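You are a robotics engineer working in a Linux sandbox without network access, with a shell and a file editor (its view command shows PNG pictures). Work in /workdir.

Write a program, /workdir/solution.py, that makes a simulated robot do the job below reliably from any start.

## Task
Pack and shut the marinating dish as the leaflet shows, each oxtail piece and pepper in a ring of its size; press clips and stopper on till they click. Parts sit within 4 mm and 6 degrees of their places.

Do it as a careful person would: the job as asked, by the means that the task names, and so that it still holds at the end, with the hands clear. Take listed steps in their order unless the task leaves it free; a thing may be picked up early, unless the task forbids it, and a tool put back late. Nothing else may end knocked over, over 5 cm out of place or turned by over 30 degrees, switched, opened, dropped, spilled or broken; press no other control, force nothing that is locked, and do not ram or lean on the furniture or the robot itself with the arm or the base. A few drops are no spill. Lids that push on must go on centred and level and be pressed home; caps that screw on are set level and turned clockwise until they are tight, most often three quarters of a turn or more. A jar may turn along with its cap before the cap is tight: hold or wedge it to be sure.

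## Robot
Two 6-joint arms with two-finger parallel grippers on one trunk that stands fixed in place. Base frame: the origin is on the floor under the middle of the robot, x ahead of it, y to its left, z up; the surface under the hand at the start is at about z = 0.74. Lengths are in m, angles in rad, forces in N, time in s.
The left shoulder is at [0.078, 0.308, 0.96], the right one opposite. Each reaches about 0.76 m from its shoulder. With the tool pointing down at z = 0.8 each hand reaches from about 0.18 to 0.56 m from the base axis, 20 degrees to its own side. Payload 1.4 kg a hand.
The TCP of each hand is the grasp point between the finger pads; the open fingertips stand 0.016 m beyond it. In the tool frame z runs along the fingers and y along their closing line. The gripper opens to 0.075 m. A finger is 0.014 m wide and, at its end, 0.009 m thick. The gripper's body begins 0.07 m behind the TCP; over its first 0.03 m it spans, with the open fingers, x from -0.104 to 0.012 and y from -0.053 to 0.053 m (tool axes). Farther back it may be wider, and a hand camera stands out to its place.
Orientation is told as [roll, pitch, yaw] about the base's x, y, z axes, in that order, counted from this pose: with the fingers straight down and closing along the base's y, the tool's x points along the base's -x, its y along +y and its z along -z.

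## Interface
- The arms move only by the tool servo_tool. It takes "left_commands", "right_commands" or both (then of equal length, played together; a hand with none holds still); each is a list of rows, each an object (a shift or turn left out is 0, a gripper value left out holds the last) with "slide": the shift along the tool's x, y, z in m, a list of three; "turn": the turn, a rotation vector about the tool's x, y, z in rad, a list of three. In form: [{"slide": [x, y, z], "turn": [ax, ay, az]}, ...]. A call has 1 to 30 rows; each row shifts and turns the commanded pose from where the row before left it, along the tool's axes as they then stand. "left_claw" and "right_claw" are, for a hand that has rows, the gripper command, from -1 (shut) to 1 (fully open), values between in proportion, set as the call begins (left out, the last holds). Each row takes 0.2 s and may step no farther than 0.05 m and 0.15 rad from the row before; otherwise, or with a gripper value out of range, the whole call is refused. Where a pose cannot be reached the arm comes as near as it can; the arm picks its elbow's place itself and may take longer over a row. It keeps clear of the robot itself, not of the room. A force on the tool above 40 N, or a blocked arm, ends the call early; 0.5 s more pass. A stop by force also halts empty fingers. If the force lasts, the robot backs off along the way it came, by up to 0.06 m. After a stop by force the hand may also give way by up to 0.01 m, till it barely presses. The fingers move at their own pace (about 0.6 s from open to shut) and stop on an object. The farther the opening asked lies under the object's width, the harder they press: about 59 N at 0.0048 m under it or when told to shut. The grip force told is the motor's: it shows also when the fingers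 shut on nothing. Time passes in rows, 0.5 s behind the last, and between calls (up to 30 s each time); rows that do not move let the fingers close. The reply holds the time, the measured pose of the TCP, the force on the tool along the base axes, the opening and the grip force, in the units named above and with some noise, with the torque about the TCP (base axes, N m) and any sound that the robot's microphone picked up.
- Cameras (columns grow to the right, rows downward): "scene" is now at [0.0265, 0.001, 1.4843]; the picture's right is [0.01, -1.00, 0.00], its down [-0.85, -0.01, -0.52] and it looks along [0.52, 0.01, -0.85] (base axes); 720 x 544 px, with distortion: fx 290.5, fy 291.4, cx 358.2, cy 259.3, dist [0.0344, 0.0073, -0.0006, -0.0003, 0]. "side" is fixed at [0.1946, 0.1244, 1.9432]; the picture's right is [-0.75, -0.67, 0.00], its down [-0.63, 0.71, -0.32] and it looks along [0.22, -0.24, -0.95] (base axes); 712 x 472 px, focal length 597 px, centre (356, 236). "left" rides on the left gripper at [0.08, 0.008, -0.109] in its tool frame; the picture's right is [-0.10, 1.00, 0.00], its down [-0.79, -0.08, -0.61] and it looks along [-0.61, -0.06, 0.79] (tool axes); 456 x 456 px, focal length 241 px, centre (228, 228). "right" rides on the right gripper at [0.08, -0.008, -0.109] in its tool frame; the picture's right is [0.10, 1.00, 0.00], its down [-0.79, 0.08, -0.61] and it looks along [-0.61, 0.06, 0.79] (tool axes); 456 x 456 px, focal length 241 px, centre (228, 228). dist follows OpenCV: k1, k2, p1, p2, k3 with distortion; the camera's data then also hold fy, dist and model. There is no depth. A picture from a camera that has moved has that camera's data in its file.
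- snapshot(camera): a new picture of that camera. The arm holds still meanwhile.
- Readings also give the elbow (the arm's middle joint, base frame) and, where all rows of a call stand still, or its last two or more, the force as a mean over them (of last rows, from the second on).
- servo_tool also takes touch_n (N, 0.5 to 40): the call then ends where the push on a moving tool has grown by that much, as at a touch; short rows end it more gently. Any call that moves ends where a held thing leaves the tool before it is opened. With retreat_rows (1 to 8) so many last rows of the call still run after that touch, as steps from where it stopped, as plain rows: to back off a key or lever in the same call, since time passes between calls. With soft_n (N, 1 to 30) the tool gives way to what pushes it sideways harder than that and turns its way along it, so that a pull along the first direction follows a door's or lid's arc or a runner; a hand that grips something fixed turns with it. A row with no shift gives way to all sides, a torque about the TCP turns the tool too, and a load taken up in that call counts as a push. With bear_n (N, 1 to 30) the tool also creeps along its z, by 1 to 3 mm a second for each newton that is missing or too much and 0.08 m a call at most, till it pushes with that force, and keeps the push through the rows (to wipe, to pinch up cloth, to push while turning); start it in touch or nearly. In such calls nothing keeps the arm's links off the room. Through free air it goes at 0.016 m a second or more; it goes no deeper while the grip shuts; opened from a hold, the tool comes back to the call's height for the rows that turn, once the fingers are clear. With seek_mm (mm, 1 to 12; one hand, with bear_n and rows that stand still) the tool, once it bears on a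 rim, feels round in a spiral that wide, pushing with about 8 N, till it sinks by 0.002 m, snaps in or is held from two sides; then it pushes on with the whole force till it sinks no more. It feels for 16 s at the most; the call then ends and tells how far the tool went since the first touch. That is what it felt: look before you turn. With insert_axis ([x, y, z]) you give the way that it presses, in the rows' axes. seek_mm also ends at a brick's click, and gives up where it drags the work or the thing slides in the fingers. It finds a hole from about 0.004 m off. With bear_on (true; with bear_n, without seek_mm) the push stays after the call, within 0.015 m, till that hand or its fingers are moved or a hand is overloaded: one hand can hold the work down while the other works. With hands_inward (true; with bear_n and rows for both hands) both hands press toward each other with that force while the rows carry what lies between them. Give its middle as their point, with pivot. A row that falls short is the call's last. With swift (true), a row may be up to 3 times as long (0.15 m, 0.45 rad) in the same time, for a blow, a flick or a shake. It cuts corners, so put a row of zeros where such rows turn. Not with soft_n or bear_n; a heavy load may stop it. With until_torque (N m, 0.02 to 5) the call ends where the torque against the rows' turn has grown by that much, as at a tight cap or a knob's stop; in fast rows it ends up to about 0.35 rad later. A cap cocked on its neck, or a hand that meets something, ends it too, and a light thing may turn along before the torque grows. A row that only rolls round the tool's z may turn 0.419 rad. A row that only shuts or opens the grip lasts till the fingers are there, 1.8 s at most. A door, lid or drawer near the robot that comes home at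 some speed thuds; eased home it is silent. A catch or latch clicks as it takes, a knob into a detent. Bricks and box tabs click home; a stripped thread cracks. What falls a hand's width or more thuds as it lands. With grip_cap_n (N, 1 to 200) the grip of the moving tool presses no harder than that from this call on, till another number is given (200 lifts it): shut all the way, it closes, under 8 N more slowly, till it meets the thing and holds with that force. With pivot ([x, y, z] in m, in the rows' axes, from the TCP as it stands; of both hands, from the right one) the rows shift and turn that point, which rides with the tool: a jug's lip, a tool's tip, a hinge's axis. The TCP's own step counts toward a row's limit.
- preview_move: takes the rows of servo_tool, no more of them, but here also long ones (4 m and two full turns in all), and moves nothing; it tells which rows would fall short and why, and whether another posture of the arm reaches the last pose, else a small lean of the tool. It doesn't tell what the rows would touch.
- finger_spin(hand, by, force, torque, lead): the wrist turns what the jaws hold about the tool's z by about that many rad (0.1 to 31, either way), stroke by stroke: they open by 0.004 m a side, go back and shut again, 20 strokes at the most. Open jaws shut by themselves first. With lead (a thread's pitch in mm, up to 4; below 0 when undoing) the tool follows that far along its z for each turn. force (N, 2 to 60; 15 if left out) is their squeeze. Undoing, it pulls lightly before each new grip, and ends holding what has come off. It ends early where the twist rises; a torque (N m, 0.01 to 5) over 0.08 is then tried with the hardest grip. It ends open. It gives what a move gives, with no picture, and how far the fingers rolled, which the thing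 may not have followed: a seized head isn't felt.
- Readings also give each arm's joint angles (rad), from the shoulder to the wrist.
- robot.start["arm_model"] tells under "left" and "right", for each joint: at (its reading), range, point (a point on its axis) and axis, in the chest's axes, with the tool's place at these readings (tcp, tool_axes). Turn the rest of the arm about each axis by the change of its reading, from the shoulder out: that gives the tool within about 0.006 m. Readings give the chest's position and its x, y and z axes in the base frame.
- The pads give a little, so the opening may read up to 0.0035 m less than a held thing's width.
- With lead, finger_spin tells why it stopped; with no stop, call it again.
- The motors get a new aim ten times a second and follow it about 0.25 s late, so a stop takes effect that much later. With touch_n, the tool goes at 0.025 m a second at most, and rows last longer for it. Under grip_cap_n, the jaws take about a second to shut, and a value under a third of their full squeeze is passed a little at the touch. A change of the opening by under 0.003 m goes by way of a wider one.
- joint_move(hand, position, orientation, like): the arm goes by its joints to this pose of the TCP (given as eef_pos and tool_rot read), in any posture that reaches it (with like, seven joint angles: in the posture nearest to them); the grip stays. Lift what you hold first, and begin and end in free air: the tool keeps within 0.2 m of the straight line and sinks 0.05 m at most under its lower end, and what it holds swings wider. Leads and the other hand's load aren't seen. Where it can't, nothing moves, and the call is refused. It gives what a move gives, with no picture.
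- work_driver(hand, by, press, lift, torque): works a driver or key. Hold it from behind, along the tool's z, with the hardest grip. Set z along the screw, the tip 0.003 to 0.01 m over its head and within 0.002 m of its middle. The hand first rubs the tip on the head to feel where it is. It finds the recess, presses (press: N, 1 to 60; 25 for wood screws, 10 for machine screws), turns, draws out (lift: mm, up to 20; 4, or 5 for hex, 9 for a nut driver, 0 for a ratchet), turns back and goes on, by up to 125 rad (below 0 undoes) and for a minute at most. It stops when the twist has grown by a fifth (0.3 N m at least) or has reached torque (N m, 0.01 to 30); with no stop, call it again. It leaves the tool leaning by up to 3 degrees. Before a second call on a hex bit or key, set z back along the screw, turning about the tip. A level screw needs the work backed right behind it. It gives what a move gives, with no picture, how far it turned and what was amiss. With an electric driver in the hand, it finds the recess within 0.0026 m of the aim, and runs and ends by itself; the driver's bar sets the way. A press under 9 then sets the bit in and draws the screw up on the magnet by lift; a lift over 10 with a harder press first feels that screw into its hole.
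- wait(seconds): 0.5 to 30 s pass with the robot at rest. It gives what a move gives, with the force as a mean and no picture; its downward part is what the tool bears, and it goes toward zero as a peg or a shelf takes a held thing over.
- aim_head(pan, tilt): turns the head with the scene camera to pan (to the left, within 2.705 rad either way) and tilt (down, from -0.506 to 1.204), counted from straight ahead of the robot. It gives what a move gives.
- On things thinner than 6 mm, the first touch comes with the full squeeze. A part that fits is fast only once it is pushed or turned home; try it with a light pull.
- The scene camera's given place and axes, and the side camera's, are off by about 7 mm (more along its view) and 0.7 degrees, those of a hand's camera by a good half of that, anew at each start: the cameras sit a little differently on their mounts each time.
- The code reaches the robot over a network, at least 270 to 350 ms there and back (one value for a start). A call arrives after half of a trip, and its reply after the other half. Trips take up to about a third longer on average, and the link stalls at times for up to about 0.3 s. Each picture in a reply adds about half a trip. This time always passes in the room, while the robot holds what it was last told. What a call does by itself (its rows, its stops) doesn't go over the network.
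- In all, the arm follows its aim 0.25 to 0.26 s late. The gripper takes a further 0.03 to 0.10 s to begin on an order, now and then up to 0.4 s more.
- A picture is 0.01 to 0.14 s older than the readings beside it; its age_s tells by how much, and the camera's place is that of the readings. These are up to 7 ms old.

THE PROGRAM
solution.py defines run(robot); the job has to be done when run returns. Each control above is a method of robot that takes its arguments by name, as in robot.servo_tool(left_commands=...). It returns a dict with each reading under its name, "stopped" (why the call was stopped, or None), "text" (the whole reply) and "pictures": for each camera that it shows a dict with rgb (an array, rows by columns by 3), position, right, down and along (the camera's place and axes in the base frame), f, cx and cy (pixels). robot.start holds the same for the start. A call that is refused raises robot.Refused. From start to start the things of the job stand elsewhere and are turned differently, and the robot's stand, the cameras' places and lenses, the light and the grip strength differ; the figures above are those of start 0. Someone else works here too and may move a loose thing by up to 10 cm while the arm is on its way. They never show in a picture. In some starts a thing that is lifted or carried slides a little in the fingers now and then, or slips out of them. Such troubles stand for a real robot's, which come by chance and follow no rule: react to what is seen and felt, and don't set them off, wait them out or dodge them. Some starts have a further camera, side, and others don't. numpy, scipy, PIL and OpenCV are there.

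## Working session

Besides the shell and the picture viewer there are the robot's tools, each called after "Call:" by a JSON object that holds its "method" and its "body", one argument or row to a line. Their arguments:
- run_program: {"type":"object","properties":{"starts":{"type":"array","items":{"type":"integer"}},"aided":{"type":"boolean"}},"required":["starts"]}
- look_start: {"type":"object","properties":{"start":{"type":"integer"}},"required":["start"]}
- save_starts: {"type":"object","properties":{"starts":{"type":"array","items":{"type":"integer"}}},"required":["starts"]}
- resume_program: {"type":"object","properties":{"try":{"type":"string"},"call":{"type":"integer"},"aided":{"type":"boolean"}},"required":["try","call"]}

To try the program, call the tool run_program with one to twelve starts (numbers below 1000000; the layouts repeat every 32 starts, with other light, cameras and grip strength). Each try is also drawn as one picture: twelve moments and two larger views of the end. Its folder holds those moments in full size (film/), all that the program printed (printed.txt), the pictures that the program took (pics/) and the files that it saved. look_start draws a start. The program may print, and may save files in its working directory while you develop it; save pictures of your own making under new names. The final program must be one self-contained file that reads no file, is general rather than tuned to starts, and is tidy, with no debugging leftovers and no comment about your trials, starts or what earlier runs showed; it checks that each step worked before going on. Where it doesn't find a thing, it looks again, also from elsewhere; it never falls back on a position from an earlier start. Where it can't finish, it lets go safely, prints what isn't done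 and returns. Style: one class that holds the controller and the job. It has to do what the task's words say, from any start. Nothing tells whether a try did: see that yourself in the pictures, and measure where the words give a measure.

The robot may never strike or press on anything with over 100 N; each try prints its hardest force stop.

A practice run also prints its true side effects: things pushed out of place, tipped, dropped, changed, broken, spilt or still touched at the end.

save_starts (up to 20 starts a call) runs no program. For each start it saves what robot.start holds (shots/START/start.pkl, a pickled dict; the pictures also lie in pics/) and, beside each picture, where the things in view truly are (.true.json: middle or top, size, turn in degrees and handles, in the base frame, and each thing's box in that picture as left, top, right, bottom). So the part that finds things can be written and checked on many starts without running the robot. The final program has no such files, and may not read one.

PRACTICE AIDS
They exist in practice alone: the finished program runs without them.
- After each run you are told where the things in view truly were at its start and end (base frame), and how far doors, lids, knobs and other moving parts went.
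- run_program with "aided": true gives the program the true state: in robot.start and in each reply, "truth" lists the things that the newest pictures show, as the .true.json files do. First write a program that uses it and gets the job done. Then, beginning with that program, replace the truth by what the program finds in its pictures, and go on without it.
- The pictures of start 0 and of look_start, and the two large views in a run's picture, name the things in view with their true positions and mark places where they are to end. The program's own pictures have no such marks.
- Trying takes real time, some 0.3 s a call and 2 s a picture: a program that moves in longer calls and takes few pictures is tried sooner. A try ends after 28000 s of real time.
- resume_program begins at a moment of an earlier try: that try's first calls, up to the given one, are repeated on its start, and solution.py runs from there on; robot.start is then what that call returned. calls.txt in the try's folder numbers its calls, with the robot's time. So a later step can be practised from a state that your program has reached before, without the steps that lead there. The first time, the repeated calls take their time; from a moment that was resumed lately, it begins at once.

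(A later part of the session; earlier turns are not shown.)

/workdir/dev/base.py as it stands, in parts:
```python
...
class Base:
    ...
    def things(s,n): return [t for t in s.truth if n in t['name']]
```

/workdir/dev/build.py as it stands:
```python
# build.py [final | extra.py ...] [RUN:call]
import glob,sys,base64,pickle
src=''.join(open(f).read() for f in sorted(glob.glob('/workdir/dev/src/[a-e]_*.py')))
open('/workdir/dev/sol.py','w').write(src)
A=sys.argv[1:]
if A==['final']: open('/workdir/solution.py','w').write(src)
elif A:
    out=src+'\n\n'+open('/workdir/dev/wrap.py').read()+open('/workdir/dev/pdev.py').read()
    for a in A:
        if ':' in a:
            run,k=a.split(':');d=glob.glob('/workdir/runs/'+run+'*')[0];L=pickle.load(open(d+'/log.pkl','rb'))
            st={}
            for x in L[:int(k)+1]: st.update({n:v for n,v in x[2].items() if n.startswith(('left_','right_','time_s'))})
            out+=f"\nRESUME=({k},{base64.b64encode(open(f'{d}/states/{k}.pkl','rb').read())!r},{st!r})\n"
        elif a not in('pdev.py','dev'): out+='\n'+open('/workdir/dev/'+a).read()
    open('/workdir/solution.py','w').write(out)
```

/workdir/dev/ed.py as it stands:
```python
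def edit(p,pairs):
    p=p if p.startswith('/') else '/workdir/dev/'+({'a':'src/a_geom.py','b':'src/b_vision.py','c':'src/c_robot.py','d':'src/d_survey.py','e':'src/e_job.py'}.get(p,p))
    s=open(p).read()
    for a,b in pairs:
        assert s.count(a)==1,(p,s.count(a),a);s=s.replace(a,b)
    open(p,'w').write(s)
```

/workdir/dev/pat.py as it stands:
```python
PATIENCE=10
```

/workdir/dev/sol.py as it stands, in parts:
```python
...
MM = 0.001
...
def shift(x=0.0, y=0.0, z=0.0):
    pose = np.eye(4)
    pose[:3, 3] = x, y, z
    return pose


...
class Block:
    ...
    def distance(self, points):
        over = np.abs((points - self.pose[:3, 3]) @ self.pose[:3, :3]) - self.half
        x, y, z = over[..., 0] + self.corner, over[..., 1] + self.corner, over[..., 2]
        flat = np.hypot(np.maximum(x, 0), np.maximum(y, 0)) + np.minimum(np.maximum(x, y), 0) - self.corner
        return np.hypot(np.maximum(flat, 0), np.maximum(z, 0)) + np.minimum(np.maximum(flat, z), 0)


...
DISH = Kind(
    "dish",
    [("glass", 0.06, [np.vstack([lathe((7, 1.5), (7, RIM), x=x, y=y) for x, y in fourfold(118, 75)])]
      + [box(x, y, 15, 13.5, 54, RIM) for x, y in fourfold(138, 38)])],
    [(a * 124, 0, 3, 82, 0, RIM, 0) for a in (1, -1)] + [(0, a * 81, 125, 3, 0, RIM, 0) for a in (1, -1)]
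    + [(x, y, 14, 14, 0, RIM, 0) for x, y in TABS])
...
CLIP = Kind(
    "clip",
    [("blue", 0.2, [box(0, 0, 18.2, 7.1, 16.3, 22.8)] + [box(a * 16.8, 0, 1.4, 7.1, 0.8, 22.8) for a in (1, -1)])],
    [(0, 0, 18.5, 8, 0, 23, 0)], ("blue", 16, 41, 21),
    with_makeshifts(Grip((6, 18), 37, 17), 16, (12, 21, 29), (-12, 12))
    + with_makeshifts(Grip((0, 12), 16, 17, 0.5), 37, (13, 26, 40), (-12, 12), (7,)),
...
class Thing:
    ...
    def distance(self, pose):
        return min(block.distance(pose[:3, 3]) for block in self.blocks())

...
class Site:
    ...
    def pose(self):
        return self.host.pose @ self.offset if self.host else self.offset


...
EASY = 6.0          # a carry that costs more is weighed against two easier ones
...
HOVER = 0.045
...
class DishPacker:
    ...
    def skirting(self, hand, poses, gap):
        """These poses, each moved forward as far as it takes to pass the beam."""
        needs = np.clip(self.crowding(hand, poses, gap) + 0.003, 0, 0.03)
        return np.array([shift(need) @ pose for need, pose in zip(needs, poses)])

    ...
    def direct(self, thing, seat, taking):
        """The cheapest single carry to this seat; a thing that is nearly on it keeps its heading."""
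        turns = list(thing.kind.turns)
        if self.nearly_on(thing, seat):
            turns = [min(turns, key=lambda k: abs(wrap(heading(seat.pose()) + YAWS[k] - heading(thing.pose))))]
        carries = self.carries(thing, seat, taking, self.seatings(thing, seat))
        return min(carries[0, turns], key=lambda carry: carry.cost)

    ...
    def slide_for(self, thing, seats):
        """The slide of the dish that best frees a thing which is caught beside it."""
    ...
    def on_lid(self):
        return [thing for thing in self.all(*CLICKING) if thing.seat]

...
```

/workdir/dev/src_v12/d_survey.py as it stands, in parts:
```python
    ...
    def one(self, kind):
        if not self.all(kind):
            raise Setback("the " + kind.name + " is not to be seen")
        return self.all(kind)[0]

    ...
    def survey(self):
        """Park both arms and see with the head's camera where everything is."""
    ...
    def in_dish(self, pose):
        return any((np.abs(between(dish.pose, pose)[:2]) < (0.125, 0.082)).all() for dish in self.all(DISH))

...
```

View /workdir/runs/048_start108/film.png

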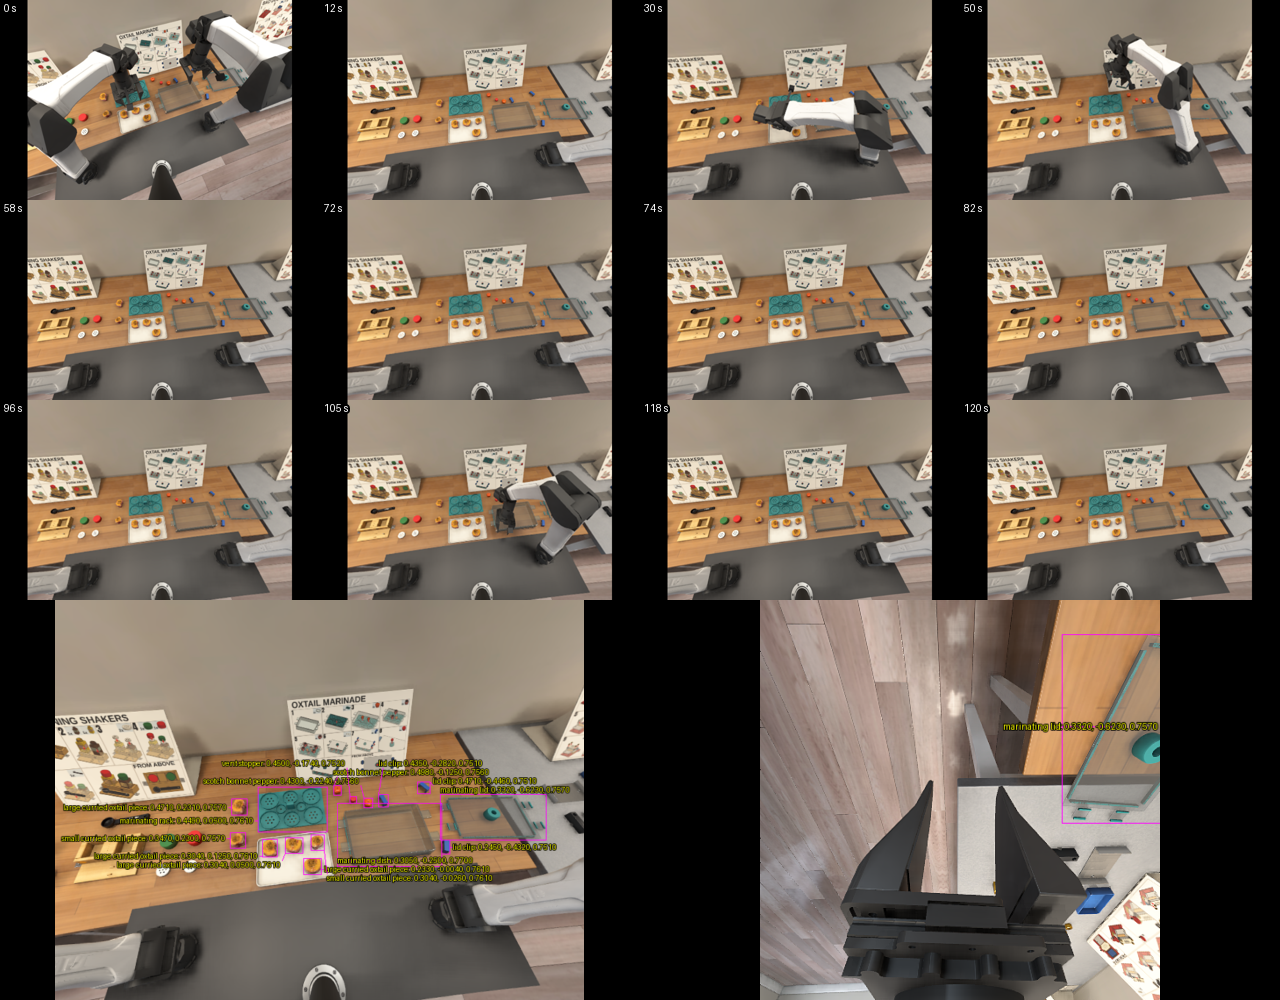

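```bash
cd /workdir/dev; cat > /tmp/e3.py <<'EOF'
from ed import edit
edit('a',[('''FINGER_EDGE = np.array([(16 if z > 6 else 8, 9, z) for z in range(16, -62, -3)]) * MM     # with room for a held part
''','''FINGER_EDGE = np.linspace((7, 9, 16), (8, 12, -62), 27) * MM                # on the side that faces the robot
''')])
edit('c',[('0.163 - x, -1','0.162 - x, -1'),('+ 0.003, 0, 0.03)','+ 0.006, 0, 0.03)')])
edit('e',[('''                    room = self.room(hand, poses[reached], (grip.width + grip.spare) * MM, [thing], enough=0.02) - MM
''','''                    gap, way = (grip.width + grip.spare) * MM, [poses[reached]]
                    if pose[0, 3] < 0.2:        # under the beam's edge, the way down is slanted
                        way += [self.skirting(hand, shift(z=k * HOVER / 3) @ way[0], gap) for k in range(4)]
                    room = np.min([self.room(hand, stage, gap, [thing], enough=0.02) for stage in way], 0) - MM
''')])
EOF
PYTHONPATH=.:$PYTHONPATH python /tmp/e3.py; python build.py pat.py 043_start108:414
```

```text
(no output)
```

Call:
{"method": "resume_program", "body": {
  "try": "043_start108",
  "call": 414,
  "aided": true
}}

```text
start 108: the program ran to its end; ended at 1717 s after 285 calls; force stops 0; side effects: none; picture: runs/049_start108/film.png
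truly, at the start (base frame, m): marinating dish middle [0.305, -0.25, 0.77], turned -90.0 degrees; marinating rack middle [0.449, 0.05, 0.761], turned -90.0 degrees; large curried oxtail piece middle [0.304, 0.125, 0.761], turned -70.0 degrees; large curried oxtail piece middle [0.304, 0.05, 0.761], turned -3.0 degrees; large curried oxtail piece middle [0.233, -0.004, 0.761], turned 13.0 degrees; large curried oxtail piece middle [0.471, 0.231, 0.757], turned -88.0 degrees; small curried oxtail piece middle [0.347, 0.23, 0.757], turned -172.0 degrees; small curried oxtail piece middle [0.304, -0.026, 0.761], turned -3.0 degrees; scotch bonnet pepper middle [0.43, -0.224, 0.756], turned 152.0 degrees; scotch bonnet pepper middle [0.498, -0.125, 0.756], turned 99.0 degrees; marinating lid middle [0.332, -0.623, 0.757], turned 84.0 degrees; lid clip middle [0.172, -0.146, 0.751], turned 162.0 degrees; lid clip middle [0.471, -0.446, 0.751], turned 121.0 degrees; lid clip middle [0.435, -0.282, 0.751], turned -78.0 degrees; lid clip middle [0.245, -0.432, 0.751], turned -112.0 degrees; vent stopper middle [0.45, -0.174, 0.752], turned -170.0 degrees
truly, at the end (base frame, m): marinating dish middle [0.319, -0.256, 0.77], turned -99.0 degrees; marinating rack middle [0.32, -0.255, 0.767], turned -98.0 degrees; large curried oxtail piece middle [0.269, -0.324, 0.77], turned 129.0 degrees; large curried oxtail piece middle [0.345, -0.335, 0.77], turned 11.0 degrees; large curried oxtail piece middle [0.293, -0.173, 0.77], turned -51.0 degrees; large curried oxtail piece middle [0.367, -0.185, 0.77], turned 13.0 degrees; small curried oxtail piece middle [0.363, -0.261, 0.77], turned 59.0 degrees; small curried oxtail piece middle [0.276, -0.248, 0.77], turned 50.0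 degrees; scotch bonnet pepper middle [0.315, -0.289, 0.769], turned 112.0 degrees; scotch bonnet pepper middle [0.325, -0.218, 0.769], turned 15.0 degrees; marinating lid middle [0.318, -0.255, 0.81], turned 81.0 degrees; lid clip middle [0.377, -0.124, 0.799], turned -99.0 degrees; lid clip middle [0.26, -0.387, 0.799], turned 81.0 degrees; lid clip middle [0.335, -0.399, 0.799], turned -99.0 degrees; lid clip middle [0.302, -0.112, 0.799], turned 81.0 degrees; vent stopper middle [0.318, -0.255, 0.828], turned 69.0 degrees
The dish is packed and shut.
```

```bash
cd /workdir; grep -E "PLAN|SETBACK|!!|take|CONFIRM" runs/049*/notes.txt | cut -c1-170 | head -50; grep -A16 -E "PLAN clip \[15" runs/049*/notes.txt | cut -c1-150 | tail -n 22
```

```text
421 1031s PLAN clip [426.4 -297.7 740.0] right seat [334.7 -406.7 786.0] cost 4.2 w37 face 90 tilt -8 spin 180   cpu 2.6
427 1047s  take True gap 35.7
436 1063s   !! snap 
439 1068s  CONFIRM clip True TRUE[1.0 -0.5 8.0 0.0] tilt 0 EST[-0.0 -0.0 0.0]
439 1068s PLAN clip [241.9 -439.1 740.0] right seat [259.2 -127.4 786.0] cost 1.8 w37 face 90 tilt 0 spin 0   cpu 2.0
445 1082s  take True gap 35.9
455 1104s   !! snap 
458 1109s  CONFIRM clip True TRUE[0.0 -2.5 9.0 -1.0] tilt 1 EST[0.0 0.0 0.0]
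458 1109s PLAN clip [466.3 -452.5 740.0] right seat [257.0 -404.4 786.0] cost 1.8 w37 face 90 tilt 0 spin 180   cpu 1.2
464 1125s  take True gap 35.8
473 1142s   !! snap 
476 1147s  CONFIRM clip True TRUE[1.0 -1.5 10.0 -1.0] tilt 0 EST[-0.0 -0.0 0.0]
478 1151s PLAN lid [296.5 -266.9 792.0] right seat [295.9 -266.7 792.0] cost 15.1 w40 face 90 tilt 0 spin 180  SLIDE[-75.0 -0.0 0.0 0.0 0.0 10.0] cpu 145.1
484 1195s  take True gap 39.2
485 1197s   !! pop, pop 
489 1204s   !! pop 
508 1236s  CONFIRM lid True 
515 1253s   !! snap 
523 1275s   !! snap 
531 1297s   !! snap 
534 1303s PLAN lid [293.3 -339.0 792.0] right seat [293.3 -339.0 792.0] cost 12.2 w40 face 30 tilt 0 spin 180  SLIDE[4.2 -40.5 0.0 0.0 0.0 -10.1] cpu 94.4
540 1346s  take True gap 37.9
541 1349s   !! pop, pop, pop 
552 1369s  CONFIRM lid True TRUE[1.0 -0.0 1.0 0.0] tilt 0 EST[-0.0 0.0 0.0]
559 1387s   !! snap 
567 1409s   !! snap 
575 1431s   !! snap 
578 1437s PLAN clip [158.4 -161.0 740.0] right REST [260.0 -4.0 744.0] cost 15.7 w37 face 270 tilt -15 spin 90 skew 21 roll -12  cpu 5.6
589 1465s  take True gap 41.6
602 1498s  CONFIRM clip False 
602 1498s PLAN clip [260.0 -4.0 744.0] right seat [382.8 -202.2 786.0] cost 1.8 w37 face 270 tilt 0 spin 180   cpu 0.1
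608 1509s  take True gap 35.8
618 1529s   !! snap 
622 1535s  CONFIRM clip True TRUE[-0.4 0.8 7.0 0.0] tilt 0 EST[-0.0 -0.0 0.0]
622 1535s PLAN stopper [441.1 -189.5 740.0] right seat [328.7 -334.5 813.5] cost 2.4 w22 face 240 tilt 0 spin 135   cpu 0.1
628 1547s  take True gap 20.2
637 1565s   !! snap 
640 1570s  CONFIRM stopper True TRUE[-0.6 -0.8 3.5 33.0] tilt 1 EST[0.0 0.0 0.0]
646 1584s  take True gap 39.1
648 1588s   !! pop, pop 
649 1590s   !! pop, pop 
671 1635s   !! snap 
680 1661s   !! snap 
688 1683s   !! snap 
697 1708s   !! snap 
578 1437s PLAN clip [158.4 -161.0 740.0] right REST [260.0 -4.0 744.0] cost 15.7 w37 face 270 tilt -15 spin 90 skew 21 roll -12  cpu 5.6
580 1448s    locate clip NONE sup 0.00 c0.00 seen 0.99 h0 moved [-30.3 15.3 0.0 0.0 0.0 -24.0] err[-37.6 -39.0 0.0 -24.2]
582 1450s    locate clip NONE sup 0.00 c0.00 seen 0.99 h0 moved [-45.5 22.9 0.0 0.0 0.0 -24.0] err[-49.6 -51.0 0.0 -24.2]
584 1454s    locate clip  sup 0.88 c0.39 seen 0.99 h0 moved [-0.2 -1.4 -0.0 -0.0 0.0 0.6] err[-12.4 -15.7 -0.0 0.3]
586 1459s   lower [36.0] at [7.7 0.3 37.4] F[-0.1 0.8 0.9] M[0.2 0.2] lag[-1.6 -1.3 -1.6]
588 1463s   lower [13.0 0.0] at [2.3 0.4 -0.9] F[0.6 -0.2 0.9] M[-0.3 0.3] lag[-3.1 -1.3 -0.9]
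589 1465s  take True gap 41.6
592 1470s    hold sup 0.80 c0.57 seen 0.65 h0 gap 40.7 moved [0.3 -0.1 0.1 -0.0 -0.0 -0.7] err[-11.4 -13.9 2.5 -1.4]
592 1470s   aim: tool off [8.5 -0.7 -47.8 -0.0 0.0 0.0] world [3.6 -0.9 48.5] 
593 1474s   lower [13.0] at [-0.5 0.5 16.4] F[0.1 -0.8 0.0] M[-0.3 0.0] lag[-1.8 0.1 -2.9]
596 1483s    home 3 at [0.0 0.5 1.3] F[0.3 0.3 1.1] M[0.0 0.0] lag[-0.3 -0.3 -0.1]
600 1495s    home 1 at [0.6 0.4 0.5] F[-0.1 0.5 -0.6] M[-0.1 0.2] lag[-0.9 -0.3 0.3]
600 1495s   touch 8 h 2.7 at [0.6 0.4 4.2] F[-0.1 0.5 -0.6] M[-0.1 0.2] lag[-0.9 -0.3 0.3]
602 1498s  CONFIRM clip False 
602 1498s PLAN clip [260.0 -4.0 744.0] right seat [382.8 -202.2 786.0] cost 1.8 w37 face 270 tilt 0 spin 180   cpu 0.1
604 1501s    locate clip  sup 0.74 c0.54 seen 0.99 h0 moved [1.4 -4.3 -0.4 0.0 -0.0 -10.9] err[-10.5 -13.3 -0.4 1.6]
604 1501s    locate tray  sup 1.00 c0.99 seen 0.60 h0 moved [-0.0 -0.8 -1.6 0.1 0.1 -0.1] 
```

```bash
cd /workdir/dev; cat > /tmp/e4.py <<'EOF'
from ed import edit
edit('e',[('''        pairs = sorted(zip(*linear_sum_assignment(costs)), key=lambda pair: (costs[pair] > EASY, -costs[pair]))
        view = self.survey() if costs[pairs[0]] > EASY else None
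        for i, j in pairs:
            best = direct[i, j]
            if best.cost > EASY:
                relay = self.relay(view, things[i], seats[j])
                best = relay if relay.cost + 0.5 < best.cost else best
            if np.isfinite(best.cost):
''','''        pairs = sorted(zip(*linear_sum_assignment(costs)), key=lambda pair: (
            costs[pair] > EASY and not self.urgent(things[pair[0]]), -costs[pair]))
        view = None
        for i, j in pairs:
            best = direct[i, j]
            if best.cost > EASY:
                relay = self.relay(view := view or self.survey(), things[i], seats[j])
                best = relay if relay.cost + 0.5 < best.cost else best
            if not np.isfinite(best.cost) and self.urgent(things[i]):
                best = self.slide_for(things[i], seats)
            if np.isfinite(best.cost):
'''),
('''    def plan(self, things, seats):
''','''    def urgent(self, thing):
        """A clip between the dish and the trunk comes first: once others are on, a slide of the dish undoes them."""
        hemmed_in = thing.pose[0, 3] < 0.26 and 0 < self.one(DISH).distance(thing.pose) < 0.07
        return thing.kind is CLIP and hemmed_in and not self.in_dish(thing.pose) and not self.on_lid()

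    def plan(self, things, seats):
''')])
EOF
PYTHONPATH=.:$PYTHONPATH python /tmp/e4.py; grep -n -A30 "def survey" src/d_survey.py | cut -d- -f2- | cut -c1-125; echo "PATIENCE=12" > pat.py; python build.py pat.py
```

```text
122:    def survey(self):
        """Park both arms and see with the head's camera where everything is."""
        for hand in SIDE:
            self.park(hand)
        if first := not self.all(DISH):
            self.gazes += 1
            self.call("aim_head", **GAZES[self.gazes % len(GAZES)])
        picture = self.call("snapshot", camera="scene")["pictures"]["scene"]
        view = View(picture, camera_of(picture))
        if not self.leaflets:
            board, half = turn(1, 31 * DEG) @ shift(0.05, 0, 0.15), np.array([0.05, 0.21, 0.15])
            self.leaflets = [Block(shift(*foot) @ board, half) for foot in leaflet_feet(view)]
        self.hide_leaflets(view)
        if not first:
            self.find_dish(view)
        for kind in (TRAY, RACK, LID):
            self.restock(view, (kind,))
        if first:
            self.find_dish(view)
        for kinds in ((PEPPER,), OXTAIL, (CLIP,), (STOPPER,)):
            self.restock(view, kinds)
        if self.things:
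            span = np.vstack([apply(thing.pose, thing.hull()) for thing in self.things])[:, 1]
            self.flanks = [Block(shift(0.6, y, TABLE), np.array([0.42, 0.3, 0.11]))
                           for y in (max(span.max(), 0.3) + 0.42, min(span.min(), -0.5) - 0.42)]
        return view

    def scan(self, kinds):
        """Go over the table with the hands' cameras till all things of these kinds are found."""
        def missing():
            return len(self.all(*kinds)) < sum(COUNT[kind] for kind in kinds)
```

```bash
cd /workdir/dev; ls; wc -l src/*; cat build.py; ls /workdir; ls /workdir/runs | tail -5
```

```text
__pycache__
b1.py
b2.py
b3.py
b4.py
b5.py
b6.py
b7.py
base.py
build.py
c1.py
c2.py
cal007.pkl
carve.py
d1.py
d2.py
dishobs.pkl
dv.py
e1.py
e2.py
e3.py
e4.py
e5.py
ed.py
f1.txt
f2.txt
f3.py
f4.py
f5.py
f6.py
f7.py
f_a.txt
f_b.txt
feas.py
feas2.py
feas3.py
foodobs.pkl
fr.py
g1.py
g2.py
g3.py
g4.py
g5.py
g6.py
geo.pkl
geo.py
geo2.pkl
geo2.py
h1.py
h2.py
img
k1.py
k2.py
k3.py
k4.py
kin0.py
lag.py
lagdata.pkl
meet.pkl
mont.py
nofood.py
ox1.py
ox2.py
ox3.py
ox4.py
ox_large.pkl
ox_small.pkl
oxfit.pkl
oxviews.pkl
p1.py
p10.py
p11.py
p12.py
p2.py
p20.py
p21.py
p22.py
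p3.py
p4.py
p5.py
p6.py
p7.py
p8.py
p8.txt
p9.py
pat.py
pbase.py
pdev.py
r1.py
rackcams.pkl
replay.py
scenes.pkl
show.py
sights.pkl
sm.sh
sol.py
src
src_v1
src_v10
src_v11
src_v12
src_v2
src_v3
src_v4
src_v5
src_v6
src_v7
src_v8
src_v9
sv.py
t1.py
t10.py
t11.py
t12.py
t13.py
t14.py
t15.py
t16.py
t17.py
t18.py
t19.py
t2.py
t20.py
t21.py
t22.py
t23.py
t24.py
t25.py
t26.py
t27.py
t28.py
t29.py
t3.py
t30.py
t4.py
t5.py
t6.py
t7.py
t8.py
t9.py
tab.py
top.py
tr.py
vis.py
wrap.py
x1.py
   173 src/a_geom.py
   445 src/b_vision.py
   508 src/c_robot.py
   260 src/d_survey.py
   769 src/e_job.py
    72 src/feas0.py
  2227 total
# build.py [final | extra.py ...] [RUN:call]
import glob,sys,base64,pickle
src=''.join(open(f).read() for f in sorted(glob.glob('/workdir/dev/src/[a-e]_*.py')))
open('/workdir/dev/sol.py','w').write(src)
A=sys.argv[1:]
if A==['final']: open('/workdir/solution.py','w').write(src)
elif A:
    out=src+'\n\n'+open('/workdir/dev/wrap.py').read()+open('/workdir/dev/pdev.py').read()
    for a in A:
        if ':' in a:
            run,k=a.split(':');d=glob.glob('/workdir/runs/'+run+'*')[0];L=pickle.load(open(d+'/log.pkl','rb'))
            st={}
            for x in L[:int(k)+1]: st.update({n:v for n,v in x[2].items() if n.startswith(('left_','right_','time_s'))})
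            out+=f"\nRESUME=({k},{base64.b64encode(open(f'{d}/states/{k}.pkl','rb').read())!r},{st!r})\n"
        elif a not in('pdev.py','dev'): out+='\n'+open('/workdir/dev/'+a).read()
    open('/workdir/solution.py','w').write(out)
dev
pics
runs
shots
solution.py
start0
047_start108
047_start140
048_start108
048_start140
049_start108
```

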